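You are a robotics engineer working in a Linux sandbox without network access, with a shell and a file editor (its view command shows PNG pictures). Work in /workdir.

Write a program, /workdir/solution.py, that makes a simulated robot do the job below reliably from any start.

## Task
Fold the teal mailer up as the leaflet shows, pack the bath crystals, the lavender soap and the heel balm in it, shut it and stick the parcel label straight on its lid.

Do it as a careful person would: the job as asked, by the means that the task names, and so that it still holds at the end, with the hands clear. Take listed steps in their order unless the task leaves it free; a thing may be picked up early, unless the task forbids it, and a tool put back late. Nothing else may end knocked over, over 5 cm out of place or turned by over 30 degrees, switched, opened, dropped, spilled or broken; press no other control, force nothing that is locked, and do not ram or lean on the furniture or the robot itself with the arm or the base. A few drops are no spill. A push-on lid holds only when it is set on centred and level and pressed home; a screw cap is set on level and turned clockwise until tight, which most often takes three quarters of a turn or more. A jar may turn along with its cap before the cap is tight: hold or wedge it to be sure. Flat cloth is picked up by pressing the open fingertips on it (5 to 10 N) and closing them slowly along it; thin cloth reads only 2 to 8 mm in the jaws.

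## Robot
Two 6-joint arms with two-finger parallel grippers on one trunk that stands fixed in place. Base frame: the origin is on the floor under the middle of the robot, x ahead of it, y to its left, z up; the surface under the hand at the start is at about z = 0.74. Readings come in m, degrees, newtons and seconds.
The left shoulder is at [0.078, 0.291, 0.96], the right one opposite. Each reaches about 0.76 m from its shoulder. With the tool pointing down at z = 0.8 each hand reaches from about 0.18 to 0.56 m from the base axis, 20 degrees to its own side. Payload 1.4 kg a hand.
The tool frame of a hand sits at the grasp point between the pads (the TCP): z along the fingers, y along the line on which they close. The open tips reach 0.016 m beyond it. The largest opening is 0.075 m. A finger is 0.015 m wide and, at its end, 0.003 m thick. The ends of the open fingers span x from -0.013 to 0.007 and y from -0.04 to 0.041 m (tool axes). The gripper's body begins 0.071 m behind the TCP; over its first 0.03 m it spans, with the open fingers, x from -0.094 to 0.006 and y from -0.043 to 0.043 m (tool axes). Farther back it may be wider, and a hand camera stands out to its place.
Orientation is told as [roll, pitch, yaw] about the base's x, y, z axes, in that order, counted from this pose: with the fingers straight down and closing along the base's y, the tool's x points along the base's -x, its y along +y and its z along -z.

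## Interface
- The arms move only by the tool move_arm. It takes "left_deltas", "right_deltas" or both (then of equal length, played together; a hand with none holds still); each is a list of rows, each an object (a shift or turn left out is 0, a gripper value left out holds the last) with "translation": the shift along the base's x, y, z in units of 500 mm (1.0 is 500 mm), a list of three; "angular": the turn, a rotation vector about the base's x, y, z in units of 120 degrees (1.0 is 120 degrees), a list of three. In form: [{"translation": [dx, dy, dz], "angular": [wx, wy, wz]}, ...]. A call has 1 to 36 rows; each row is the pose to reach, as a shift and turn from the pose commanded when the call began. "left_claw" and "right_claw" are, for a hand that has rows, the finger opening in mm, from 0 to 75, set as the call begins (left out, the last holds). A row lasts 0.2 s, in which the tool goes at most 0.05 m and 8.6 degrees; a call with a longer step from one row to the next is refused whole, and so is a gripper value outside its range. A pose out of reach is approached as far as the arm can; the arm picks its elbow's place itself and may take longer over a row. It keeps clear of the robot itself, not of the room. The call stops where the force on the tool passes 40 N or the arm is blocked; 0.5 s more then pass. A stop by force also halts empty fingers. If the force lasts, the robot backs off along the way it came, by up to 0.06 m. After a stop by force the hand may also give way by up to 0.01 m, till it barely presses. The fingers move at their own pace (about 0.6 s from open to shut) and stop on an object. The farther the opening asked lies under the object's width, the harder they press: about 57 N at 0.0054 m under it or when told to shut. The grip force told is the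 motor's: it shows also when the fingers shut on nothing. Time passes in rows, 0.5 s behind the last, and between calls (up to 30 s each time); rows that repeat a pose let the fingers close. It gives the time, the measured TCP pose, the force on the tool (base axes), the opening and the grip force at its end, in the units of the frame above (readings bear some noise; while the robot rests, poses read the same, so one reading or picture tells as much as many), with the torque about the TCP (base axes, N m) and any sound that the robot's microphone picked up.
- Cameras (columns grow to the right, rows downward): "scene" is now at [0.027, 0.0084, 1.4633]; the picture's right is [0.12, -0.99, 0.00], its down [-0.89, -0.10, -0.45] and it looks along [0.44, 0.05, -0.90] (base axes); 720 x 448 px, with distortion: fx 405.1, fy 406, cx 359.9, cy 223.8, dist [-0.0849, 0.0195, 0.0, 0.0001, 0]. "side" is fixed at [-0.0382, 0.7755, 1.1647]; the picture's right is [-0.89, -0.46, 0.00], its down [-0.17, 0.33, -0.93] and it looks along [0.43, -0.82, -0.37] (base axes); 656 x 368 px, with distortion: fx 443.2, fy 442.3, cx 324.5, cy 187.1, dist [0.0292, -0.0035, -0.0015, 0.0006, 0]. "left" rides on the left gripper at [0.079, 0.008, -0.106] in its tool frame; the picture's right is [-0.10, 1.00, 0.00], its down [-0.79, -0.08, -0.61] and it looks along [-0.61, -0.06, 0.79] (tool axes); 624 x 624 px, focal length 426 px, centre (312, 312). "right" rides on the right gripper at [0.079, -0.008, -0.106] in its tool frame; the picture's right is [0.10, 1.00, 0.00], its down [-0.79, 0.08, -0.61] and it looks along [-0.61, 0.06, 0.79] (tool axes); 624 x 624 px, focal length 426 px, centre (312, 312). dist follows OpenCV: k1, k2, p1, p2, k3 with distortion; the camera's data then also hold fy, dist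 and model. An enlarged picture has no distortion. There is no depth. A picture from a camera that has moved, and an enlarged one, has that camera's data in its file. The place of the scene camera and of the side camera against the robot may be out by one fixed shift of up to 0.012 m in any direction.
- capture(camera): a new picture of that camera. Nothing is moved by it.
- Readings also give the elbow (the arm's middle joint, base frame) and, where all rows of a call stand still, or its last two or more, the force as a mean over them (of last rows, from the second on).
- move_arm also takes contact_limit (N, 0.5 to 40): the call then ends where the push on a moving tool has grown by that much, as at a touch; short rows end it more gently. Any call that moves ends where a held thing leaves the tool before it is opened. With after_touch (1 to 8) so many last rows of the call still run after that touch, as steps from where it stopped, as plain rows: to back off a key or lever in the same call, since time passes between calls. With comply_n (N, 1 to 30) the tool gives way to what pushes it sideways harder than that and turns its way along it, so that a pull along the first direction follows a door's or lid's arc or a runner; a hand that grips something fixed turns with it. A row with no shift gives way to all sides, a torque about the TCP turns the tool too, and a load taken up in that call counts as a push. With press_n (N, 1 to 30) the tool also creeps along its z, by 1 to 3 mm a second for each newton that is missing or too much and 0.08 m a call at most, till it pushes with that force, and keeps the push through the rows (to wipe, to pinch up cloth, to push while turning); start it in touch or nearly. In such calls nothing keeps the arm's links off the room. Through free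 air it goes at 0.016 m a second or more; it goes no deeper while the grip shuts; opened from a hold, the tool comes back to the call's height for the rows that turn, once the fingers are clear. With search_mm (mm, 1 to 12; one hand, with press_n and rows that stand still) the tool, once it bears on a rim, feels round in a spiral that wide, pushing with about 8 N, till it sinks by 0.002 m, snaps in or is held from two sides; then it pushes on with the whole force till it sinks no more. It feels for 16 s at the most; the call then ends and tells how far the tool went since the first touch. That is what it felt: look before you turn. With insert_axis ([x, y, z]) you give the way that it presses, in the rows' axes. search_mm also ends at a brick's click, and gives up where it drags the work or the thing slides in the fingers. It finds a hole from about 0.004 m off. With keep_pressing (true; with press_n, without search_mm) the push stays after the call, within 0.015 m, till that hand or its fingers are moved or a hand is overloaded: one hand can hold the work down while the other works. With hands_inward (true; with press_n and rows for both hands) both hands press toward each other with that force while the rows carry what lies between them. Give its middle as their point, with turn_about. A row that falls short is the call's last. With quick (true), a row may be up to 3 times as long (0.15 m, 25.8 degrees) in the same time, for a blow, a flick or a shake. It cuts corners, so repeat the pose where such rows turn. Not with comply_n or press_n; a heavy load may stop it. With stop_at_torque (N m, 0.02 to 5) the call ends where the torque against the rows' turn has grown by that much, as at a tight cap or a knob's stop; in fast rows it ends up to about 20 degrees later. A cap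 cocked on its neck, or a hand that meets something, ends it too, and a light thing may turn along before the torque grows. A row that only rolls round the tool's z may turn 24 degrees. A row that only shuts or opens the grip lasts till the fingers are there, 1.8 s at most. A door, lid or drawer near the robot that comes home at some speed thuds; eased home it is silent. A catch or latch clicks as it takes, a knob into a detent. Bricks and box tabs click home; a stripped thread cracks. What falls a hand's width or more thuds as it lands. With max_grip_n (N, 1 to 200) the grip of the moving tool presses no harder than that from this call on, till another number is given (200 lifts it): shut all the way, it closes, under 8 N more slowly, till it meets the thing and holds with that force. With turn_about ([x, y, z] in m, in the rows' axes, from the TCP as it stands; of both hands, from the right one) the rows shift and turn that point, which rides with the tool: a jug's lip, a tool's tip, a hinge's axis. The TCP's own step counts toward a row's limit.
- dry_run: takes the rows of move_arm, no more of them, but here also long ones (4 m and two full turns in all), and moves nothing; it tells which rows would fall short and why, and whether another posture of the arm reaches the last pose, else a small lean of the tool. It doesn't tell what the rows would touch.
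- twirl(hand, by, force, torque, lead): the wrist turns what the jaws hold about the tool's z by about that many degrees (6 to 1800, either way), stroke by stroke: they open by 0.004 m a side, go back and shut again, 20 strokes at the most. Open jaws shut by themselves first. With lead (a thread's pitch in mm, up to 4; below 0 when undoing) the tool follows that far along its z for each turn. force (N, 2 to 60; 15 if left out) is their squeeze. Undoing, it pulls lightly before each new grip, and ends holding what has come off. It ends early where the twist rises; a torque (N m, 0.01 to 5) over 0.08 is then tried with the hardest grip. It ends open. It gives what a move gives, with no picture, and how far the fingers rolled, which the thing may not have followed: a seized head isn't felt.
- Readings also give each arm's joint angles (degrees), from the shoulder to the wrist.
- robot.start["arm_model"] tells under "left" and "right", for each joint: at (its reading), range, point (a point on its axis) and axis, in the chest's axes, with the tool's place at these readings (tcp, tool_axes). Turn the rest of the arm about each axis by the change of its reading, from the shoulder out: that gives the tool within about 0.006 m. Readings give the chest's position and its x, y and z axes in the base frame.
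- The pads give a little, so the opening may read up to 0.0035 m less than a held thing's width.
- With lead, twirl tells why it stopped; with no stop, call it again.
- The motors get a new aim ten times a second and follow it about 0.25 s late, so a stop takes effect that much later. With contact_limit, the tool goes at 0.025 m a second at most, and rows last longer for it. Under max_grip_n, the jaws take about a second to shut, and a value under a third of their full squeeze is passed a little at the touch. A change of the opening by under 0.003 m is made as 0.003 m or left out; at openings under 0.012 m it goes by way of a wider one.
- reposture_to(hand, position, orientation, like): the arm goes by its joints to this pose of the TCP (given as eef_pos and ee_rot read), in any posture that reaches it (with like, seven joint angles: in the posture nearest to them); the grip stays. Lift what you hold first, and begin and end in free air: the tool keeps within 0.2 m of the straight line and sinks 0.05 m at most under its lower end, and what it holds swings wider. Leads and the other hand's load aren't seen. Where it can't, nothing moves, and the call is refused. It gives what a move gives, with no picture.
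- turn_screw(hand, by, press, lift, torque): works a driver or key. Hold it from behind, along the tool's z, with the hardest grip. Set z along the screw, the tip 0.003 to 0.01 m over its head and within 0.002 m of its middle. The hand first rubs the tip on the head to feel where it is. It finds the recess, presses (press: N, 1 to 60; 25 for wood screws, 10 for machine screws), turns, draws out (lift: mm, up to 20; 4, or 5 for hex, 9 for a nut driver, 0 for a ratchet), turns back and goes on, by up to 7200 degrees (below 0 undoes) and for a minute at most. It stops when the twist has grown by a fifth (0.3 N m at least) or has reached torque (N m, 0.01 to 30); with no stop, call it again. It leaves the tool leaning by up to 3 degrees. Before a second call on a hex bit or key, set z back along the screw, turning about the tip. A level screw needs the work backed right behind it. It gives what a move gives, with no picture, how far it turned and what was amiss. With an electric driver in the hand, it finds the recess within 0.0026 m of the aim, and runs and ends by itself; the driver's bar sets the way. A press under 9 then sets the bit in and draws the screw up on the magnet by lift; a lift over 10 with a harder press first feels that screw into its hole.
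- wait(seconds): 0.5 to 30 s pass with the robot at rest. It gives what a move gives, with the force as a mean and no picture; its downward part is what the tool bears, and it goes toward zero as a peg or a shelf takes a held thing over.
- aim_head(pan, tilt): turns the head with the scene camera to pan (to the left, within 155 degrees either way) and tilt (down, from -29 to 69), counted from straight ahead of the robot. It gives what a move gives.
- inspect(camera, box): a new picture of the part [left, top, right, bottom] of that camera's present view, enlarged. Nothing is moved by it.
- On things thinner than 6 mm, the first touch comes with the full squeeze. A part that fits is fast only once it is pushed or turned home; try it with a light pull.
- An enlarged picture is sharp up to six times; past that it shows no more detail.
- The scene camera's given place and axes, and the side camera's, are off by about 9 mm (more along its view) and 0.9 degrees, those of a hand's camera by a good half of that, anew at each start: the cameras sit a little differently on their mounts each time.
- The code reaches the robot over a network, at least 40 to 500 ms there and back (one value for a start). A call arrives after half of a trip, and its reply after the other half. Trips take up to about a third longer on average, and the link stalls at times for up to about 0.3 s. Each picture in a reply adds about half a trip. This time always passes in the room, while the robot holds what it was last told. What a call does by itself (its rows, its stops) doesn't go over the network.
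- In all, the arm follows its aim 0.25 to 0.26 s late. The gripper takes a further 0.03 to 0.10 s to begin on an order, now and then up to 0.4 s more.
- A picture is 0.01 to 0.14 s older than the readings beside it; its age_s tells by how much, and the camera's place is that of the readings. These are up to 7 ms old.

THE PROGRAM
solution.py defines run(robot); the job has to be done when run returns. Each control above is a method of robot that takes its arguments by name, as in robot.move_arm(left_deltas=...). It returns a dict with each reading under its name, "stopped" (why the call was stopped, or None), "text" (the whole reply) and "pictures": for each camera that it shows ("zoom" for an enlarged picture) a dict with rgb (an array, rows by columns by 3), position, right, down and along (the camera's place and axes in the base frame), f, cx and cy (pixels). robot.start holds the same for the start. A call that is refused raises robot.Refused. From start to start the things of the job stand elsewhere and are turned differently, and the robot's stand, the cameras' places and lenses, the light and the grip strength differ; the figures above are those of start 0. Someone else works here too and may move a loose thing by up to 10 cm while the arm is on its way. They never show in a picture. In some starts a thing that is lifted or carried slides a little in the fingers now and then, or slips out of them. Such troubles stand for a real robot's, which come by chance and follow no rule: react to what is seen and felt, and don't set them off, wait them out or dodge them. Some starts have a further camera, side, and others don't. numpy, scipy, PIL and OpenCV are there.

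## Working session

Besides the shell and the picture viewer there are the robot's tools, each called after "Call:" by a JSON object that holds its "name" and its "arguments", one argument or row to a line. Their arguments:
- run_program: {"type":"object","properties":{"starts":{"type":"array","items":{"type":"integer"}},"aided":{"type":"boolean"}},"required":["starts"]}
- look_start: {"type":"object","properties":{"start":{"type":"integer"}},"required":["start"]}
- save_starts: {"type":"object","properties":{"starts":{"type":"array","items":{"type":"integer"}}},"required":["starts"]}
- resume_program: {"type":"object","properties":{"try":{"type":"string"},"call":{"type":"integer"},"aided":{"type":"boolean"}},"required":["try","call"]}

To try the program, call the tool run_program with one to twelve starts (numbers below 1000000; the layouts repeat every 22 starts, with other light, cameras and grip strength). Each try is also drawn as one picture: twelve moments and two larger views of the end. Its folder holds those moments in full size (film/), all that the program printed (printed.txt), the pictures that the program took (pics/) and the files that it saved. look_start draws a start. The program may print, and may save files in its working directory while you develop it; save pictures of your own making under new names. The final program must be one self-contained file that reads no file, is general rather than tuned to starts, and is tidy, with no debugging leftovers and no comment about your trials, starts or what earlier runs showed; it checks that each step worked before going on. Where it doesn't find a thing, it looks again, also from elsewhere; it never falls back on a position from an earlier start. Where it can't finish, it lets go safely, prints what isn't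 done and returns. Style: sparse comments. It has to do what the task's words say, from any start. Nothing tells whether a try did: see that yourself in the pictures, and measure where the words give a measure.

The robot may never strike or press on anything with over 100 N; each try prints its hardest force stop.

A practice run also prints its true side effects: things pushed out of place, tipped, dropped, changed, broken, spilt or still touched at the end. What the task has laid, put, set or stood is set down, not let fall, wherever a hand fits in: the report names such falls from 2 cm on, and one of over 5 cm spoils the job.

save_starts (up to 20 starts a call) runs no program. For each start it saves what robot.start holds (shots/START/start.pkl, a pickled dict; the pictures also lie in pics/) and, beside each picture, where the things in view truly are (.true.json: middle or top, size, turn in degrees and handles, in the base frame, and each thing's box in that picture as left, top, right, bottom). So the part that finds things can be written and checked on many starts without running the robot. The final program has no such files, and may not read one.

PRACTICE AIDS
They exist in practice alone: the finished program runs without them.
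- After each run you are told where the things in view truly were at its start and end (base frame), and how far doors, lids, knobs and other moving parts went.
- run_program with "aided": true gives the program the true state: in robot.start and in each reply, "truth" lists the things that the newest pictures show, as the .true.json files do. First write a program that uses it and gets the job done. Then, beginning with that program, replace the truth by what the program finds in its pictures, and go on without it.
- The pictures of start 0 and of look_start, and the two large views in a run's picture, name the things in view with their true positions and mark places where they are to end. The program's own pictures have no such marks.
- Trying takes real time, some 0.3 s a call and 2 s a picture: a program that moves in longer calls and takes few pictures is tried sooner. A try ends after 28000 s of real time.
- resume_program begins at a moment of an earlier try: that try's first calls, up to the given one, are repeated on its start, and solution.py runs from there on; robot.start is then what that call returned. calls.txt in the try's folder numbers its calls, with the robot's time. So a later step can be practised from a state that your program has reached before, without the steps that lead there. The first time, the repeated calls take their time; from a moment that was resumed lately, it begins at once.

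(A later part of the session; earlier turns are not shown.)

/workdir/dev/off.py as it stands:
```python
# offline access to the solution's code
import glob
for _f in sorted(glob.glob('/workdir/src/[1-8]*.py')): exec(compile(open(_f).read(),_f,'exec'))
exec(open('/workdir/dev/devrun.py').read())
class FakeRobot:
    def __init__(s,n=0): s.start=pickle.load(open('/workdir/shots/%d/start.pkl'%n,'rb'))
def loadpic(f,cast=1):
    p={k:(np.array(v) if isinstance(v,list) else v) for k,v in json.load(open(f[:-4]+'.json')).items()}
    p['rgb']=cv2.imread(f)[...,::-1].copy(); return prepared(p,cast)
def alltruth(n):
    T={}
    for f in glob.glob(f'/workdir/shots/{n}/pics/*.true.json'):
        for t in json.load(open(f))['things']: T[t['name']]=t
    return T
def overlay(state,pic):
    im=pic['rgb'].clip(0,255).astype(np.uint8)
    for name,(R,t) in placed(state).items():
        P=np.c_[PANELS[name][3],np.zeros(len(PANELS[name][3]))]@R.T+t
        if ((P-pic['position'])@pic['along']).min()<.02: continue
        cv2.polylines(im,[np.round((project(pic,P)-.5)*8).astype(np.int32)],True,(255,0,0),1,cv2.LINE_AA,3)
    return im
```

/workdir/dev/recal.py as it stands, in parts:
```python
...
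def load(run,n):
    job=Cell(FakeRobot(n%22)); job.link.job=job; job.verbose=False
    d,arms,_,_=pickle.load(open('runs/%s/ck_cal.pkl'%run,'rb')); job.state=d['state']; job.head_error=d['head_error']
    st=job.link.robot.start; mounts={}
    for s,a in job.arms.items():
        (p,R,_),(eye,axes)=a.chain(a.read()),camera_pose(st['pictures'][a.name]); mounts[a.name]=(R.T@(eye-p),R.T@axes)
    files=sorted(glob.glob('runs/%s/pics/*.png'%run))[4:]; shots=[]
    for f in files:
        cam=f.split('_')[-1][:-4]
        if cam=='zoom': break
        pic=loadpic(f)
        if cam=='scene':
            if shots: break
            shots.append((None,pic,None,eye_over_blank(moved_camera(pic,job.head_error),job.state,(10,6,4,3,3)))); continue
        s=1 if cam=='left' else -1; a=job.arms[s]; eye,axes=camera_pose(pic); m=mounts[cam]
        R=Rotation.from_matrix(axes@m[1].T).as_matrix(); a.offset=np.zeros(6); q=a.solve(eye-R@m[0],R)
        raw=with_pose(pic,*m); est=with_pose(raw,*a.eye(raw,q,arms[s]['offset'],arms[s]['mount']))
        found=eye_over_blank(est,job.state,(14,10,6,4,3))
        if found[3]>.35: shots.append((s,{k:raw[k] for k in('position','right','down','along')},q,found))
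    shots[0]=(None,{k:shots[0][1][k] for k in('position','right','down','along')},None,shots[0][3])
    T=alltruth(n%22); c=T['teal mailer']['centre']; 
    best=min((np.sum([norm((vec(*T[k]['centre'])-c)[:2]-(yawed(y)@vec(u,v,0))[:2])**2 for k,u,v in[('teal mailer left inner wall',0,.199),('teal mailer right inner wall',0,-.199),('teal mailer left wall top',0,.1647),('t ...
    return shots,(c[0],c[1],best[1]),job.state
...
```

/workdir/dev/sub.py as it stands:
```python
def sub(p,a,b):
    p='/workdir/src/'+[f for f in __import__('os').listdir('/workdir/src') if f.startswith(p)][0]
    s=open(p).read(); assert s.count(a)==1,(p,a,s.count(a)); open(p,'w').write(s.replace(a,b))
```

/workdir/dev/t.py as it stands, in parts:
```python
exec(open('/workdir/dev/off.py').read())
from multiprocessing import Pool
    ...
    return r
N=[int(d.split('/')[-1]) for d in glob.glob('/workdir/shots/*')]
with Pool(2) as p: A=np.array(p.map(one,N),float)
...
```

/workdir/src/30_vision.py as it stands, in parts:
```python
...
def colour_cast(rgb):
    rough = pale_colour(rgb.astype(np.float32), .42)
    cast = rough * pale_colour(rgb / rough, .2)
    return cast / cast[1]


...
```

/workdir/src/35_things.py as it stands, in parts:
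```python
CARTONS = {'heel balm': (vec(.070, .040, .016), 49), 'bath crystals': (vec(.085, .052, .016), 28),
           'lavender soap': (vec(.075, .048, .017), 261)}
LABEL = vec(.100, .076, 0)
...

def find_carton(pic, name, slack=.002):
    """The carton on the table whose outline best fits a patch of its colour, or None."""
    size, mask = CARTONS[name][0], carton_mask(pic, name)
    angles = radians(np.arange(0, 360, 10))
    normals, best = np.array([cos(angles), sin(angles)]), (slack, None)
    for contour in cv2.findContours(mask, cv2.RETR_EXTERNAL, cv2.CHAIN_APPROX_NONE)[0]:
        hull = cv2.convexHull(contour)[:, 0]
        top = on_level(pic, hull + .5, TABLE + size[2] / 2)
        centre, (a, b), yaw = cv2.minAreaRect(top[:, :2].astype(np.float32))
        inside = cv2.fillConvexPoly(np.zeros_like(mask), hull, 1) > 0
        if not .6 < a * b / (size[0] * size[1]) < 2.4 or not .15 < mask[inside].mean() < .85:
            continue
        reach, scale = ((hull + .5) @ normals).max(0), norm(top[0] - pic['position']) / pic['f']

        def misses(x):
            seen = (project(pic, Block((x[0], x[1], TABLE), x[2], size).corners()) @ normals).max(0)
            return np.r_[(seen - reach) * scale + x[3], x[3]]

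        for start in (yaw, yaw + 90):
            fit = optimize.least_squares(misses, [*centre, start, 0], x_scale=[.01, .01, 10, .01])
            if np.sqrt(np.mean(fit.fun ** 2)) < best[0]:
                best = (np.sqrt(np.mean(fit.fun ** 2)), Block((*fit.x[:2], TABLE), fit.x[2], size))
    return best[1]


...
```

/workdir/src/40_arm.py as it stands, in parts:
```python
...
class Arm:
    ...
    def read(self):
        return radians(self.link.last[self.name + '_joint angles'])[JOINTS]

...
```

```bash
cd /workdir; cat > /tmp/t1.py <<'EOF'
exec(open('/workdir/dev/off.py').read())
import re
src=open('/workdir/src/35_things.py').read()
ns=dict(globals())
exec(src.replace("not .15 < mask[inside].mean() < .85","mask[inside].mean() < .15"),ns)
new=ns['find_carton']
for f in ['679_scene','682_scene','685_scene','675_scene','686_left']:
    raw=cv2.imread(f'/workdir/runs/101_start204/pics/{f}.png')[...,::-1]
    p=loadpic(f'/workdir/runs/101_start204/pics/{f}.png',colour_cast(raw))
    a,b=find_carton(p,'lavender soap',.003),new(p,'lavender soap',.003)
    print(f,a and (a.foot.round(3),round(a.yaw)),b and (b.foot.round(3),round(b.yaw)))
bad=0;tot=0
for d in sorted(glob.glob('/workdir/shots/*')):
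    n=int(d.split('/')[-1]); T=alltruth(n)
    for f in sorted(glob.glob(d+'/pics/*.png')):
        if 'side' in f: continue
        raw=cv2.imread(f)[...,::-1]
        p=loadpic(f,colour_cast(raw))
        for name in CARTONS:
            a,b=find_carton(p,name,.003),new(p,name,.003)
            tot+=1
            if (a is None)!=(b is None) or (a and norm(a.foot-b.foot)>.001):
                t=[v for k,v in T.items() if name in k]
                print(n,f[-12:],name,a and a.foot.round(3),b and b.foot.round(3),t and t[0].get('middle'))
                bad+=1
print(bad,tot)
EOF
time python3 /tmp/t1.py
```

```text
679_scene None (array([0.36 , 0.157, 0.74 ]), 173)
682_scene None (array([0.361, 0.167, 0.74 ]), 174)
685_scene None (array([0.357, 0.161, 0.74 ]), 173)
675_scene None (array([0.361, 0.163, 0.74 ]), 173)
686_left None None
0 558
real	2m46.989s
user	2m22.678s
sys	0m2.272s
```

```bash
cd /workdir; python3 - <<'EOF'
exec(open('/workdir/dev/sub.py').read())
sub('35',"if not .6 < a * b / (size[0] * size[1]) < 2.4 or not .15 < mask[inside].mean() < .85:","if not .6 < a * b / (size[0] * size[1]) < 2.4 or mask[inside].mean() < .15:")
EOF
grep -l slipped runs/*/log.txt | head -30; for f in $(grep -l slipped runs/*/log.txt); do echo == $f; grep -n -E "pick |slipped|in box|askew" $f | cut -c1-170; done | tail -90; head -5 runs/101_start204/calls.txt; sed -n 655,680p runs/101_start204/calls.txt | cut -c1-200
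```

```text
runs/091_start5/log.txt
runs/092_start7/log.txt
runs/096_start13/log.txt
runs/096_start14/log.txt
runs/096_start15/log.txt
runs/098_start25/log.txt
runs/098_start40/log.txt
runs/098_start41/log.txt
171:520 in box bath crystals 0 1.000 -1.000 
172:524 pick bath crystals [0.4578 0.4009 0.74  ] 34.835 [0.0018 0.0026 0.    ] 35.193 
173:539 in box bath crystals 1058 0.010 0.062 
174:540 in box lavender soap 0 1.000 -1.000 
175:544 pick lavender soap [0.6039 0.3552 0.74  ] 127.726 None None 
177:550 in box lavender soap 0 1.000 -1.000 
178:554 pick lavender soap [0.5929 0.4257 0.74  ] 130.071 [0.003  0.0002 0.    ] 129.690 
179:563 TROUBLE the carton slipped out of the fingers (379,-14,-3.0) 
180:568 in box lavender soap 0 1.000 -1.000 
181:572 pick lavender soap [0.5837 0.4225 0.74  ] 129.867 [0.002  0.0008 0.    ] 129.344 
182:588 in box lavender soap 832 -0.054 -0.006 
183:589 in box heel balm 0 1.000 -1.000 
184:593 pick heel balm [ 0.4553 -0.4023  0.74  ] 164.940 [-0.0059  0.0006  0.    ] 164.746 
185:610 in box heel balm 954 0.010 0.052 
== runs/096_start15/log.txt
4:60 pick heel balm [ 0.4439 -0.2481  0.74  ] 127.427 [-0.0034  0.0001  0.    ] 127.553 
189:517 in box bath crystals 0 1.000 -1.000 
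190:523 pick bath crystals [0.6501 0.3199 0.74  ] 155.327 None None 
192:529 in box bath crystals 0 1.000 -1.000 
193:533 pick bath crystals [0.6096 0.3602 0.74  ] 155.963 [ 0.0051 -0.004   0.    ] 155.770 
194:550 in box bath crystals 1008 0.006 0.058 
195:551 in box lavender soap 0 1.000 -1.000 
196:555 pick lavender soap [0.4678 0.3889 0.74  ] 104.531 [ 0.0021 -0.0023  0.    ] 104.082 
197:572 in box lavender soap 799 -0.057 -0.010 
198:573 in box heel balm 0 1.000 -1.000 
199:577 pick heel balm [ 0.4245 -0.3867  0.74  ] 168.693 [-0.0072  0.0007  0.    ] 168.281 
200:584 TROUBLE the carton slipped out of the fingers (390,-1,0.0) 
201:589 in box heel balm 0 1.000 -1.000 
202:593 pick heel balm [ 0.4247 -0.3866  0.74  ] 169.640 [-0.0072  0.001   0.    ] 169.209 
203:610 in box heel balm 889 0.009 0.050 
== runs/098_start25/log.txt
5:57 pick heel balm [ 0.3716 -0.2807  0.74  ] 93.602 [-0.0026 -0.0008  0.    ] 93.951 
6:67 TROUBLE the carton slipped out of the fingers (436,48,-30.0) lid=-90
167:497 in box bath crystals 0 1.000 -1.000 
168:501 pick bath crystals [0.6193 0.3482 0.74  ] 4.534 [0.002 0.    0.   ] 4.588 
169:511 TROUBLE the carton slipped out of the fingers (394,1,0.0) 
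170:518 in box bath crystals 0 1.000 -1.000 
171:522 pick bath crystals [0.354  0.2409 0.74  ] 0.461 [-0.0016 -0.0001  0.    ] 0.559 
172:541 in box bath crystals 1089 0.005 0.058 
173:542 in box lavender soap 0 1.000 -1.000 
174:546 pick lavender soap [0.3804 0.4006 0.74  ] 61.249 None None 
176:552 in box lavender soap 0 1.000 -1.000 
177:556 pick lavender soap [0.3438 0.3132 0.74  ] 62.307 [-0.0019  0.0006  0.    ] 61.836 
178:573 in box lavender soap 835 -0.057 -0.009 
179:574 in box heel balm 0 1.000 -1.000 
180:578 pick heel balm [ 0.3903 -0.3826  0.74  ] 163.765 [-0.0047  0.0002  0.    ] 163.518 
181:590 TROUBLE the carton slipped out of the fingers (394,1,0.0) 
182:597 in box heel balm 0 1.000 -1.000 
183:601 pick heel balm [ 0.3653 -0.1573  0.74  ] 176.144 [-0.0022 -0.0006  0.    ] 175.569 
184:622 in box heel balm 706 0.005 0.047 
== runs/098_start40/log.txt
4:54 pick heel balm [ 0.3406 -0.2054  0.74  ] 143.720 [-0.0043 -0.0005  0.    ] 144.013 
6:75 pick lavender soap [0.4021 0.4496 0.74  ] 157.926 [-0.0017  0.0011  0.    ] 157.955 
171:548 in box bath crystals 0 1.000 -1.000 
173:554 pick bath crystals [0.6561 0.3926 0.74  ] 46.527 [0.003  0.0028 0.    ] 46.490 
174:573 in box bath crystals 0 1.000 -1.000 
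175:577 pick bath crystals [0.4038 0.3798 0.74  ] 12.335 [ 0.0007 -0.0002  0.    ] 12.682 
176:583 TROUBLE the carton slipped out of the fingers (389,3,0.0) topL=86
177:588 in box bath crystals 0 1.000 -1.000 
178:592 pick bath crystals [0.4017 0.3801 0.74  ] 9.465 [ 0.0007 -0.0004  0.    ] 9.796 
179:598 TROUBLE the carton slipped out of the fingers (389,3,0.0) topL=86
180:603 in box bath crystals 0 1.000 -1.000 
181:607 pick bath crystals [0.4021 0.3801 0.74  ] 8.698 [ 0.0007 -0.0002  0.    ] 9.057 
182:624 in box bath crystals 1041 0.007 0.060 
183:625 in box lavender soap 0 1.000 -1.000 
184:629 pick lavender soap [0.5198 0.412  0.74  ] 12.653 [0.0015 0.0002 0.    ] 12.967 
185:645 in box lavender soap 808 -0.056 -0.008 
186:646 in box heel balm 0 1.000 -1.000 
187:650 pick heel balm [ 0.4259 -0.3885  0.74  ] 166.398 [-0.0064  0.0012  0.    ] 166.187 
188:671 in box heel balm 758 0.009 0.051 
== runs/098_start41/log.txt
5:60 pick lavender soap [0.3635 0.3737 0.74  ] 136.730 [0.0005 0.0007 0.    ] 136.422 
7:79 pick bath crystals [0.6162 0.2788 0.74  ] 29.029 [ 0.0041 -0.0007  0.    ] 28.891 
8:85 TROUBLE the carton slipped out of the fingers (397,82,7.0) 
10:95 pick bath crystals [0.6064 0.2785 0.74  ] 29.914 [ 0.0041 -0.0005  0.    ] 29.723 
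170:540 in box bath crystals 0 1.000 -1.000 
171:544 pick bath crystals [0.5167 0.3481 0.74  ] 5.944 [0.002  0.0015 0.    ] 6.200 
172:552 TROUBLE the carton slipped out of the fingers (394,10,2.0) 
173:557 in box bath crystals 0 1.000 -1.000 
174:561 pick bath crystals [0.5072 0.347  0.74  ] 4.258 [ 0.0029 -0.0006  0.    ] 4.185 
175:568 TROUBLE the carton slipped out of the fingers (394,10,2.0) 
176:573 in box bath crystals 0 1.000 -1.000 
177:577 pick bath crystals [0.4997 0.347  0.74  ] 2.265 [0.0023 0.     0.    ] 2.366 
178:595 in box bath crystals 1013 0.007 0.059 
179:596 in box lavender soap 0 1.000 -1.000 
180:600 pick lavender soap [0.4521 0.4257 0.74  ] 17.580 [0.0023 0.0009 0.    ] 17.651 
181:617 in box lavender soap 758 -0.056 -0.008 
182:618 in box heel balm 0 1.000 -1.000 
183:622 pick heel balm [ 0.4398 -0.3129  0.74  ] 140.528 [-0.0032 -0.0049  0.    ] 140.215 
184:639 in box heel balm 703 0.010 0.051 
1 2.3 s move_arm
2 3.5 s aim_head
3 4.7 s wait
4 4.8 s capture
5 8.5 s move_arm
655 1277.8 s capture
656 1279.3 s aim_head
657 1280.5 s wait
658 1280.7 s capture
659 1280.9 s capture
660 1281.2 s capture
661 1282.7 s aim_head
662 1283.8 s wait
663 1284.0 s capture
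664 1284.5 s inspect
665 1286.1 s aim_head
666 1287.3 s wait
667 1287.4 s capture
668 1289.3 s aim_head
669 1290.4 s wait
670 1290.6 s capture
671 1292.2 s aim_head
672 1293.3 s wait
673 1293.5 s capture
674 1293.8 s capture
675 1294.1 s capture
676 1295.5 s aim_head
677 1296.7 s wait
678 1296.9 s capture
679 1297.4 s inspect
```

```bash
cd /workdir; cat src/20_blank.py | head -60; cat src/70_shut.py; cat src/90_run.py
```

```text
def mirrored(half):
    return half + [(u, -v) for u, v in half[::-1]]


def blank_panels():
    """Parent, point on the crease, crease axis and outline of each panel; u runs forward, v left."""
    ear = [(61, 95), (62, 145), (65, 149), (104, 149), (118, 123), (120, 95)]
    wing = [(124, 87.3), (127, 100), (133, 111), (143, 122), (157, 132), (171, 140.3), (210, 140.3), (228, 87.3)]
    panels = {
        'base': (None, (0, 0), (0, 0), mirrored([(-59, 98), (59, 98)])),
        'front': ('base', (-59, 0), (0, 1), mirrored([(-111, 0), (-114, 8), (-122, 11), (-122, 95), (-59, 95)])),
        'back': ('base', (59, 0), (0, -1), mirrored([(59, 95), (122, 95)])),
        'lid': ('back', (122, 0), (0, -1), mirrored([(122, 87.3), (235.5, 87.3)])),
        'tuck': ('lid', (235.5, 0), (0, -1), mirrored([(235.5, 82), (272, 82), (281, 79.5), (288.5, 72), (291.5, 62)])),
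    }
    paired = {
        'front ear': ('front', 95, [(-u, v) for u, v in ear]),
        'back ear': ('back', 95, ear),
        'outer': ('base', 98, [(-60.3, 98), (-60.3, 161.3), (60.3, 161.3), (60.3, 98)]),
        'top': ('outer', 161.3, [(-56, 161.3), (-56, 168), (56, 168), (56, 161.3)]),
        'inner': ('top', 168, [(-56, 168), (-53, 228.5), (53, 228.5), (56, 168)]),
        'wing': ('lid', 87.3, wing),
    }
    for side, tag in SIDES.items():
        for name, (parent, crease, shape) in paired.items():
            parent = parent if parent in panels else parent + tag
            panels[name + tag] = (parent, (0, side * crease), (side, 0), [(u, side * v) for u, v in shape])
    for name, (parent, at, axis, shape) in panels.items():
        shape = np.array(shape) / 1000
        if cv2.contourArea(shape.astype(np.float32), True) < 0:
            shape = shape[::-1]
        panels[name] = (parent, vec(*at, 0) / 1000, vec(*axis, 0), shape)
    return panels


def rim_samples(shape, gap=0.004):
    points, normals = [], []
    for a, b in zip(shape, np.roll(shape, -1, 0)):
        count = int(norm(b - a) / gap)
        for k in range(count):
            points.append([*(a + (b - a) * (k + .5) / count), 0])
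            normals.append(unit([(b - a)[1], (a - b)[0], 0]))
    return np.array(points), np.array(normals)


def in_polygon(shape, points):
    a, b = shape[:, None], np.roll(shape, -1, 0)[:, None]
    spans = (a[..., 1] > points[:, 1]) != (b[..., 1] > points[:, 1])
    at = a[..., 0] + (points[:, 1] - a[..., 1]) * (b[..., 0] - a[..., 0]) / (b[..., 1] - a[..., 1] + 1e-12)
    return (spans & (points[:, 0] < at)).sum(0) % 2 == 1


def cut_samples(points, normals):
    cut = ~np.any([in_polygon(shape, points + normals * .0003) for *_, shape in PANELS.values()], 0)
    return points[cut], normals[cut]


PANELS = blank_panels()
RIMS = {name: rim_samples(panel[3]) for name, panel in PANELS.items()}
CUTS = {name: cut_samples(*rim) for name, rim in RIMS.items()}


class Shutter(Folder):
    """Folds the lid's flaps and shuts the box."""

    def grasp(self, name, u, v, lean, **angles):
        """Fingertips at a point of a flap, pointing toward the box and leaning in from the side by this angle."""
        R, t = placed({**self.state, **angles})[name]
        outward, lean = vec(0, np.sign(v), 0), radians(lean)
        return R @ vec(u, v, 0) + t, tool_axes(R @ (vec(-cos(lean), 0, 0) - outward * sin(lean)), R @ outward)

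    def pinch(self, arm, p, R, opening=.04, depth=.05, grip=60):
        self.hover(arm, p - R[:, 2] * depth, R, opening, p[2] - TABLE + .04)
        arm.line((p, R), tolerance=.003)
        if grip:
            self.nip(arm, CARD, grip)

    def fold_tuck(self, side, peak=128):
        """Pinch the tuck and turn it over while the lid leans back."""
        arm, tuck, lid = self.arms[side], self.state.get('tuck', 0), self.state.get('lid', 0)

        def hand(angle, lid, share=0):
            frame = placed({**self.state, 'lid': lid})['lid'][0]
            force = share * (crease_moment(angle, .164) + crease_moment(abs(lid), .175)) / .1135
            return *self.grasp('tuck', .27, .055 * side, 30, tuck=angle, lid=lid), -frame[:, 2] * force, frame

        self.clamp(-side, -.04)
        self.pinch(arm, hand(tuck, lid)[0], hand(min(max(tuck, 18), 70), lid)[1])
        arm.follow([hand(tuck + (peak - tuck) * k, lid + (78 - peak - lid) * k, 1) for k in np.linspace(0, 1, 7)[1:]], 4)
        self.link.call('wait', seconds=DWELL)
        rest = peak - 56
        arm.push(hand(rest, 78 - peak, .3)[:3], hand(rest, -20)[:3], hand(rest, 78 - rest)[:3], hand(rest, -12)[:3], step=.012)
        self.let_go(arm, .04, -arm.pose()[1][:, 2] * .05)
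        self.state.update(tuck=rest, lid=-15)
        self.clear(arm)
        self.let_go(self.arms[-side], .035, UP * .05)

    def hold_lid(self, side):
        def approach(lean):
            R = self.grasp('tuck', .268, .052 * side, lean, lid=max(self.state.get('lid', 0), 0))[1]
            return [(p, R), (p - R[:, 2] * .05, R)]

        arm, p = self.arms[side], self.spot('tuck', .268, .052 * side)
        R = arm.choose(approach, (40, 47, 54, 60))[0][1]
        self.pinch(arm, p, R)
        arm.push((p, R, -UP * 5))

    def fold_wing(self, side, peak=141):
        """One fingertip takes the wing round while the other hand holds the lid."""
        arm, holder, name = self.arms[side], self.arms[-side], 'wing' + SIDES[side]
        self.hold_lid(-side)
        held, now = holder.pose(holder.goal), self.state.get(name, 0)

        def finger(angle, share=1, gap=0):
            frame = placed({**self.state, name: angle})[name][0]
            R = self.grasp(name, .196, .128 * side, 52, lid=0, **{name: np.interp(angle, (0, 90, 150), (5, 60, 80))})[1]
            bulk = abs(frame[:, 2] @ R) @ (.007, .002, 0)
            tip = self.spot(name, .196, .128 * side, -CARD / 2 - bulk - gap, **{name: angle})
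            return tip, R, frame[:, 2] * share * crease_moment(angle, .104) / .041, frame

        def brace(stop):
            return *held, -UP * 5 - .8 * stop[2], np.eye(3)

        self.pinch(arm, *finger(now, gap=.012)[:2], 0, grip=0)
        stops = [finger(angle) for angle in np.linspace(now, peak, int((peak - now) / 14) + 2)[1:]]
        self.link.follow({arm: stops, holder: [brace(stop) for stop in stops]}, 4)
        self.link.call('wait', seconds=DWELL)
        stops = [finger(peak - 60 * k, 1 - k) for k in (.25, .5, .75, 1)] + [finger(peak - 70, 0, .01)]
        self.link.push({arm: [stop[:3] for stop in stops], holder: [brace(stop)[:3] for stop in stops]}, .012)
        p, R = arm.pose(arm.goal)
        arm.line((p - R[:, 2] * .05, R), tolerance=.02)
        self.state[name] = peak - 50
        self.clear(arm)
        self.let_go(holder, .04, -held[1][:, 2] * .05)

    def shut(self, side):
        """One fingertip on the tuck and one on the lid bring the lid down and steer the tuck in."""
        arm, rest, start, v = self.arms[side], self.state['tuck'], self.state['lid'], .008 * side

        def hand(front, tilt, opening, down):
            across = self.way(cos(radians(tilt)), 0, sin(radians(tilt)))
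            R = tool_axes(np.cross(self.way(0, 1), across) - self.way(0, .3 * side), self.way(0, side))
            return front + across * opening / 2 - R[:, 0] * .005 - self.way(1, 0, 1) * down * .0005, R, -UP * down, yawed(0), opening - .001

        def straddle(lid):
            return hand(self.spot('tuck', .2655, v, -CARD / 2, lid=lid, tuck=rest + 6), max(14 - .7 * lid, 0), .045, 1.5)

        def wedge(lid, tuck, depth, down=3):
            front, (R, t) = self.spot('tuck', .2355 + depth, v, -CARD / 2, lid=lid, tuck=tuck), placed({**self.state, 'lid': lid})['lid']
            tilt = lid + tuck / 2 - 92
            across = self.way(cos(radians(tilt)), 0, sin(radians(tilt)))
            return hand(front, tilt, min(((t - front) @ R[:, 2] - CARD / 2) / (across @ R[:, 2]), .076), down)

        def press(lid, tilt, opening, down=4):
            rear = self.spot('lid', .186, v, -CARD / 2, lid=lid)
            return hand(rear - self.way(cos(radians(tilt)), 0, sin(radians(tilt))) * opening, tilt, opening, down)

        p, R, *_ = straddle(start)
        self.hover(arm, p + UP * .016 + self.way(.003, 0), R, .044, .2)
        arm.follow([straddle(lid) for lid in np.linspace(start + 2, 44, max(int((42 - start) / 6), 1) + 1)] +
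                   [wedge(45, rest + 6, .037, 2), wedge(46, rest + 7, .043, 2.5), wedge(47, rest + 9, .048), *[wedge(49, 88, .049)] * 2,
                    wedge(50, 94, .049), wedge(51, 100, .049), wedge(52, 106, .048), wedge(54, 112, .047)] +
                   [wedge(lid, 113, .046) for lid in range(57, 73, 3)], 4)
        if norm(arm.pose()[0] - arm.pose(arm.goal)[0]) > .012:
            raise Trouble('the lid did not follow')
        arm.follow([press(75, 28, .058), press(78, 20, .063), press(81, 11, .068), press(84, 3, .076), press(88, 0, .076, 6),
                    press(91, 0, .076, 8), press(92, 0, .076, 11)], 3)
        arm.stay(3)
        self.rise(arm, .14)

    def press_lid(self, side):
        arm, p, R = self.arms[side], self.at(-.04, 0, LID_TOP), self.axes(0, 10, -15 * side)
        self.hover(arm, p + UP * .04, R, .05)
        arm.push((p, R), (p, R, -UP * 15))
        arm.stay(3)
        self.rise(arm)

    def tilt_lid(self, side, end=46):
        """Slanted fingers on the lid's ridge draw it forward and keep the box on the table."""
        arm, start = self.arms[side], self.state['lid']

        def hand(lean, lid, share=1, gap=0):
            R, angle = self.axes(0, lean), radians(lid)
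            pull = (crease_moment(lid - min(start, 0), .175) / .1135 - 3 * sin(angle)) / cos(angle)
            tip = self.spot('lid', .2365, .01 * side, -CARD / 2, lid=lid) + R @ (-.007 - gap, 0, .017)
            return tip, R, self.way(-pull, 0, -3) * share, np.eye(3)

        stops = arm.choose(lambda lean: [hand(lean, start, 0, .014), *[hand(lean, lid) for lid in np.linspace(start, end, 8)[1:]],
                                         hand(lean, end - 14, .5), hand(lean, end - 28, 0, .012)], (35, 42))
        self.hover(arm, *stops[0][:2], 0, .215)
        arm.follow(stops[1:-2], 1.2)
        self.link.call('wait', seconds=DWELL)
        arm.push(*[stop[:3] for stop in stops[-2:]])
        self.rise(arm, .21)

    def lid_angle(self):
        tuck = self.state['tuck']
        self.observe('lid', rivals=[{'lid': lid} for lid in range(-15, 50, 18)] + [{'lid': 91, 'tuck': 89}])
        mouth = [self.at(u, v, LID_TOP) for u in np.arange(-.045, .05, .004) for v in np.arange(-.07, .07, .004)]
        covered = sample(self.view['mask'], project(self.view, mouth)).mean() > .93
        if not covered and self.state['lid'] > 60:
            self.observe('lid', rivals=[{'lid': 25, 'tuck': tuck}])
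        self.state['tuck'] = tuck
        if covered:
            self.state['lid'] = self.lid_from_side(1)
        self.note('angle', 'lid', self.state['lid'])
        return self.state['lid']

    def lid_from_side(self, side):
        """From above, a lid that is nearly down looks shut; a low hand camera sees its slope."""
        arm = self.arms[side]
        self.hover(arm, self.at(0, .15 * side, .1), self.axes(-90 * side, 0, -40 * side), .075)
        self.link.call('wait', seconds=.5)
        pic, fits = arm.look(), []
        for lid in (50, 72, 81, 90):
            x, _, share = fit_outline(lambda x: [({**self.state, 'lid': x[6], 'tuck': 180 - x[6]}, moved_camera(pic, x[:6]))],
                                      [0] * 6 + [lid], [.004] * 3 + [.015] * 3 + [5])
            fits.append((share, x[6]))
        self.note('side', fits)
        self.clear()
        return max(fits)[1]

    def close(self, place):
        for side in SIDES:
            name = 'wing' + SIDES[side]
            self.shift_box(*place)
            self.until(f'the {name} is not folded', lambda: self.angle(name) > 84, lambda: self.fold_wing(side))
        self.until('the tuck is not folded', lambda: self.angle('tuck') > 62, lambda: self.fold_tuck(1))
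        self.shift_box(*place)
        self.until('the lid does not lean forward', lambda: self.lid_angle() > 11, lambda: self.tilt_lid(1))
        self.until('the lid is not shut', lambda: self.lid_angle() > 86,
                   lambda: self.shut(1) if self.state['lid'] < 68 else self.press_lid(1), 4)
        self.state.update(lid=91, tuck=89)



def run(robot):
    job = Labeller(robot)
    todo = ['fold the mailer', 'pack the cartons', 'shut the lid', 'stick the label on']
    try:
        job.calibrate()
        ears, walls, box = job.plan_places()
        job.make_room()
        for step in (lambda: job.fold(ears, walls), lambda: job.pack(box), lambda: job.close(box), lambda: job.stick(box)):
            step()
            todo.pop(0)
        job.clear()
    except Exception as trouble:
        print(f'Stopped: {trouble}. Not done: {", ".join(todo)}.')
        with contextlib.suppress(Trouble, robot.Refused):
            job.withdraw()
```

```bash
cd /workdir; cat src/60_fold.py
```

```text
LID_TOP = .0655


def crease_moment(angle, length):
    return length * (.22 + .013 * angle)


class Folder(Cell):
    """Turns the flat blank into an open box."""

    def angle(self, name):
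        """Look how far a crease is folded."""
        self.observe()
        if self.state.get(name, 0) > 30:
            angles = np.arange(-10., 125, 2)
            fits = np.array([overlap(self.view, {**self.state, name: angle}) for angle in angles])
            lines = gauge(self.closer(self.spot(name, *PANELS[name][3].mean(0)), .24), self.state, name, angles)
            self.note('dump', name, angles, fits, lines)
            self.state[name] = angles[(np.minimum(fits + .003 - fits.max(), 0) * 30 + lines - .0004 * abs(angles - self.state[name])).argmax()]
        self.state = self.fitted(self.state, self.view, [name] * int(self.state.get(name, 0) < 45))[1]
        self.note('angle', name, self.state[name])
        return self.state[name]

    def land(self, arm, p, R, opening):
        self.hover(arm, p + UP * .015, R, opening)
        if not arm.touch(p - UP * .012, R):
            raise Trouble('the card was not felt under the fingers')

    def pin(self, side, u, v):
        """Hold the blank down with both fingertips of one hand, which leans away from the other."""
        arm = self.arms[side]
        self.land(arm, self.at(u, v * side, CARD + .003), self.axes(-90 * side, 0, -30 * side), .075)
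        arm.push((*arm.pose(), -UP * 20))
        arm.stay(4, press_n=25, keep_pressing=True, insert_axis=[0, 0, -1])
        self.track()

    def slide(self, x, y):
        """Drag the blank square to a place, with the fingertips of each hand on a side wall."""
        origin, spin, courses = self.at(0, 0), -self.state['yaw'], {}
        shift = vec(x, y, TABLE) - origin
        shares = np.r_[0, np.linspace(0, 1, int((norm(shift) + .14 * abs(radians(spin))) / .025) + 2)[1:], 1, 1]
        for side, arm in self.arms.items():
            p = self.at(-.02, .14 * side, CARD)
            way = shift + yawed(spin) @ (p - origin) - (p - origin)
            pull = 1.5 * way / max(norm(way), .01)

            def course(lean):
                return [(origin + shift * k + yawed(spin * k) @ (p - origin), yawed(spin * k) @ self.axes(0, lean),
                         pull * (k > 0) - UP * 6, np.eye(3)) for k in shares]

            courses[arm] = arm.choose(course, (12, 22, 32, 0))
            self.hover(arm, p + UP * .008, courses[arm][0][1], .03)
        self.link.follow(courses, 4, LEVEL)
        self.state.update(x=x, y=y, yaw=0)
        self.link.push({arm: [course[-1][:2]] for arm, course in courses.items()})

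    def settle_at(self, x, y, slack, move):
        """Move the mailer until it lies square at a place, asking a little less each time."""
        slacks = iter(slack + .003 * np.arange(9))

        def there():
            self.observe()
            slack = next(slacks)
            return np.hypot(self.state['x'] - x, self.state['y'] - y) < slack and abs(self.state['yaw']) < 2 + 130 * slack

        self.until('the mailer is not in its working place', there, move, 5)

    def bring(self, x, y, slack=.006):
        self.settle_at(x, y, slack, lambda: self.slide(x, y))

    def crease(self, arm, name, point):
        """A point on the crease of a lying panel, the way out over the panel, and along the crease from the arm."""
        hinge, along = self.at(*point), self.way(*PANELS[name][2])
        return hinge, np.cross(UP, along), along * np.sign(along @ (hinge - arm.points[0]))

    def pry(self, arm, name, point, radius, leans):
        """Raise a lying panel a little: one fingertip pins its neighbour, the other grips its edge and tilts up."""
        hinge, out, away = self.crease(arm, name, point)
        slip = (.075 - radius) / 2

        def stroke(lean):
            def hand(tilt, opening=.075, force=0, lift=0, shift=0):
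                R = tool_axes(out * sin(radians(tilt)) - UP * cos(radians(tilt)) + away * lean, -away)
                pivot = hinge + out * (shift - slip) + UP * (CARD + lift)
                return pivot + R[:, 1] * np.sign(R[:, 1] @ out) * opening / 2, R, -UP * force

            return [hand(-2, lift=.012), hand(-2), hand(-1, force=20),
                    *[hand(tilt, radius + .004, 20) for tilt in (-1, -1, -1, -1, 0, 1, 2, 3, 4, 12)], hand(30, radius, 20, shift=slip),
                    hand(30, .075, 12, shift=slip), hand(25, shift=slip), hand(-2, lift=.03)]

        path, caught = arm.choose(stroke, leans), 0
        self.hover(arm, *path[0][:2], .075)
        for _ in range(4):
            arm.push(*path[1:3])
            arm.push(*path[3:-3], step=.004, opening=radius - .02, max_grip_n=17)
            caught += arm.width() > radius - .012
            arm.push(*path[-3:], opening=.075, step=.012)
            if caught == 2:
                break
        self.note('pry', name, caught, _ + 1)
        self.state[name] = 13

    def turn_over(self, arm, name, point, radius, length, tilt, peak):
        """Get the outer finger under a raised panel and lay the panel over until its crease has set."""
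        hinge, out, away = self.crease(arm, name, point)
        start, inside = self.state[name], radius - .011
        along = -out * sin(radians(tilt)) - UP * cos(radians(tilt))
        depth = min(.011, (radius * sin(radians(start)) - .007) / cos(radians(tilt)))
        angles = np.linspace(start, peak, int((peak - start) / 11) + 2)

        def course(lean):
            R = tool_axes(along + away * lean, -away)

            def finger(r, angle, past=0, share=0, inward=0):
                frame = turn(np.cross(out, UP) * radians(angle))
                tip = hinge + frame @ out * r + along * past - R[:, 1] * np.sign(R[:, 1] @ out) * .02
                return tip, R, frame @ (UP - out * inward) * share * crease_moment(angle, length) / r, frame

            return [finger(radius + .014, max(start - 9, 7)), finger(radius + .003, start, depth),
                    *[finger(radius - .001, a, depth, 1, .4) if a < 90 - tilt else finger(inside, a, 0, 1) for a in angles],
                    *[finger(inside, a, 0, k) for a, k in zip(np.linspace(peak, .5 * peak, 5), (1, .7, .4, .1, 0))],
                    finger(radius + .025, .5 * peak - 25)]

        stops = arm.choose(course, (.28, .42, .55, .7, .8))
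        self.hover(arm, *stops[0][:2], .04)
        arm.push(stops[1][:3], step=.006)
        arm.follow(stops[2:-6])
        self.link.call('wait', seconds=DWELL)
        arm.push(*[stop[:3] for stop in stops[-6:]], step=.012)
        self.state[name] = peak - 58

    def stand_up(self, place, side, name, point, radius, length, leans, pin, tilt, peak):
        slacks = iter((.018, .018, .008, .008, .008))

        def work():
            self.bring(*place, next(slacks))
            if self.state[name] < 9:
                self.pry(self.arms[side], name, point, radius, leans)
            else:
                self.pin(-side, *pin)
                self.turn_over(self.arms[side], name, point, radius, length, tilt, peak)

        self.until(f'the {name} does not stand', lambda: self.angle(name) > peak - 64, work, 5)

    def twist(self, side, peak=152):
        """Pinch a front ear from above and turn it in about its crease."""
        arm, name = self.arms[side], 'front ear' + SIDES[side]

        def hand(angle, lift=0):
            R, t = placed({**self.state, name: angle})[name]
            return R @ vec(-.089 - lift, .135 * side, 0) + t, tool_axes(R[:, 0], -side * R[:, 1])

        self.pin(-side, .02, .13)
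        now = self.state[name]
        start, rest = max(now, 30), peak - 58
        self.hover(arm, hand(now, .04)[0], hand(start)[1], .036)
        arm.line((hand(now)[0], hand(start)[1]), tolerance=.003)
        arm.push(hand(start), step=.004, opening=0, max_grip_n=30)
        self.nip(arm, CARD, 30)
        arm.follow([(*hand(a), NO_LOAD, np.eye(3)) for a in np.linspace(start, peak, int((peak - start) / 25) + 2)[1:]], 5)
        self.link.call('wait', seconds=DWELL)
        arm.push(*[hand(a) for a in np.linspace(peak, rest, 5)], step=.012)
        arm.stay(2, opening=.03)
        arm.line(hand(rest, .06), tolerance=.02)
        self.state[name] = rest

    def raise_back(self, side):
        """The hands take turns at the back ears; the one of this side ends holding the wall up and the mailer down."""
        def hand(who, angle, end, down=0):
            name = 'back ear' + SIDES[who]
            return self.spot(name, .093, .134 * who, **{'back': angle, name: 90}), self.axes(0, angle - end + 43), -UP * down

        now = self.state.get('back', 0)
        turns = [(who, end) for who, end in ((side, 27), (-side, 57), (side, 91)) if end > now + 10]
        for count, (who, end) in enumerate(turns):
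            arm, other = self.arms[who], self.arms[-who]
            p, R, _ = hand(who, now, end)
            self.hover(arm, p + UP * .04, R, .03)
            arm.line((p, R), tolerance=.003)
            self.nip(arm, CARD, 60)
            if count:
                self.let_go(other, .03, -other.pose()[1][:, 2] * .05)
                self.clear(other)
            arm.push(*[hand(who, a, end, np.interp(a, (0, 25, 45), (0, 2, 6))) for a in np.linspace(now, end, 5)], step=.005)
            self.state['back'] = now = end
        self.arms[side].push(hand(side, 91, 91, 11))

    def roll(self, side):
        """The inner finger curls the side wall up and over, the outer one props it, the palm presses the tabs home."""
        arm = self.arms[side]

        def hand(v, z, tilt, opening, inward=0, down=0, lean=.8):
            """The inner fingertip at v and z (mm)."""
            across = self.way(0, side * cos(radians(tilt)), -sin(radians(tilt)))
            R = tool_axes(self.way(lean, -side * sin(radians(tilt)), -cos(radians(tilt))), self.way(-1, 0))
            tip = self.at(.012, side * v / 1000, z / 1000)
            return tip + across * opening / 2000, R, self.way(0, -side * inward, -down), np.eye(3), opening / 1000

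        def straddle(angle, tilt, down, lean=.8):
            """The inner fingertip on the inner wall, which hangs at this angle below level."""
            v, z = 90 - 45 * cos(radians(angle)), 66 - 45 * sin(radians(angle))
            return hand(v, z, tilt, (99.5 - v) / cos(radians(tilt)), 2.5, down, lean)

        def press(force, **jaws):
            (p, R), arm.lever = hand(90, 14, 0, 9, lean=1)[:2], PALM
            for down in np.arange(max(-arm.load[2], 8), 44, 2.5):
                if arm.push((p, R, self.way(.3, -.1 * side, -1) * down), **jaws) or norm(arm.force()) > force:
                    break
            arm.stay(2)

        def seat(grip, force):
            arm.push(hand(90, 25, 0, 9, lean=1)[:3], opening=0, max_grip_n=57)
            arm.push(hand(90, 19, 0, 9, lean=1)[:3], max_grip_n=35)
            if .007 < arm.width() < .012:
                press(force, max_grip_n=grip)
            self.note('seat', arm.width(), arm.force()[2], self.link.clicks - clicks)
            if self.link.clicks > clicks:
                arm.push((*arm.pose(arm.goal), -UP * 6))
                arm.stay(2, opening=.014)
                press(33)
                return True

        clicks = self.link.clicks
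        for _ in range(4):
            self.track()
            self.hover(arm, *hand(243, 8, 45, 0)[:2], 0)
            arm.push(hand(220, 7, 45, 0)[:2], step=.005)
            arm.follow([hand(214, 22, 45, 0, 1, -1), hand(207, 44, 45, 0, 1, -1.5), hand(193, 69, 45, 20, 1, -1.5),
                        hand(174, 88, 45, 40, 1.5, -1), hand(153, 100, 45, 58, 1.5, -.5), hand(130, 104, 45, 72, 1.5),
                        hand(108, 101, 45, 72, 2), hand(88, 93, 45, 72, 2, .5), hand(70, 85, 45, 66, 2, 1),
                        hand(54, 78, 35, 57, 2.5, 1.5), straddle(0, 22, 2), straddle(20, 15, 2.5),
                        straddle(40, 10, 2.5), straddle(58, 5, 2, .9), straddle(74, 0, 1.5, 1)], 3)
            home = seat(6, 30) or seat(9, 33) or seat(4, 35)
            self.let_go(arm, .03, UP * .07)
            self.clear(arm)
            if home:
                self.state.update({name + SIDES[side]: 90 for name in ('outer', 'top', 'inner', 'front ear', 'back ear')}, front=90, back=90)
                return
        raise Trouble('the tabs of a side wall did not click home')

    def clamp(self, side, u, force=10):
        """Pinch a finished side wall and bear down on it."""
        arm, p, R = self.arms[side], self.at(u, .0947 * side, .04), self.axes(0, 33)
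        self.hover(arm, p + UP * .04, R, .035)
        arm.line((p, R), tolerance=.003)
        self.nip(arm, .0095, 40)
        arm.push((p, R, -UP * force))

    def shift_box(self, x, y):
        def work():
            side = 1 if self.state['y'] + y > -.02 else -1
            arm, shut = self.arms[side], self.state.get('lid', 0) > 80
            point, axes = ((0, 0, LID_TOP), (-90 * side, 0, -25 * side)) if shut else ((-.02, .0947 * side, .04), (0, 33))
            if shut:
                self.hover(arm, self.at(*point) + UP * .01, self.axes(*axes), .06)
            else:
                self.clamp(side, point[0], 0)
            start = self.at(*point), self.axes(*axes), -UP * 5 * shut, np.eye(3)
            self.state.update(x=x, y=y, yaw=0)
            arm.follow([start] + [(self.at(*point), self.axes(*axes), *start[2:])] * 3, 3, LEVEL)
            self.let_go(arm, .06 if shut else .035, UP * .05)

        self.settle_at(x, y, .01, work)

    def side_wall(self, side):
        """Roll a side wall in while the other hand holds the back wall's ear or the finished side."""
        sprung = {name + SIDES[side]: 33 for name in ('outer', 'top', 'inner')}
        if side == 1:
            if 'back' in self.state:
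                self.observe('back', rivals=[{'back': back, **rival} for back in (10, 33) for rival in ({}, sprung)])
            self.raise_back(-1)
        else:
            self.observe(rivals=[{}, sprung])
            self.clamp(1, .005)
        self.roll(side)
        self.let_go(self.arms[-side], .02 if side == 1 else .035, UP * .05)

    def fold(self, ears, walls):
        self.bring(*ears)
        side = 1 if ears[1] < .075 else -1
        self.stand_up(ears, side, 'front', (-.059, .055 * side), .063, .19, (0, .2, .4), (.052, .075), 27, 147)
        for side in SIDES:
            name, slacks = 'front ear' + SIDES[side], iter((.018, .008, .008))
            self.until(f'the {name} is not folded in', lambda: self.angle(name) > 82,
                       lambda: self.bring(*ears, next(slacks)) or self.twist(side))
        for side in SIDES:
            self.stand_up(ears, side, 'back ear' + SIDES[side], (.085, .095 * side), .054, .059, (.3, .42, .55, .7), (.02, .13), 33, 152)
        self.bring(*walls)
        for side, arm in self.arms.items():
            name = 'inner' + SIDES[side]
            self.until(f'the {name} wall does not lift', lambda: self.angle(name) > 9,
                       lambda: self.pry(arm, name, (0, .168 * side), .0605, (.25, .4, .55)))
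        for side, tag in SIDES.items():
            self.until('a side wall is not rolled in', lambda: self.state.get('outer' + tag) == 90, lambda: self.side_wall(side), 2)
        if self.observe('lid') < .7:
            raise Trouble('the walls do not stand as they should')
```

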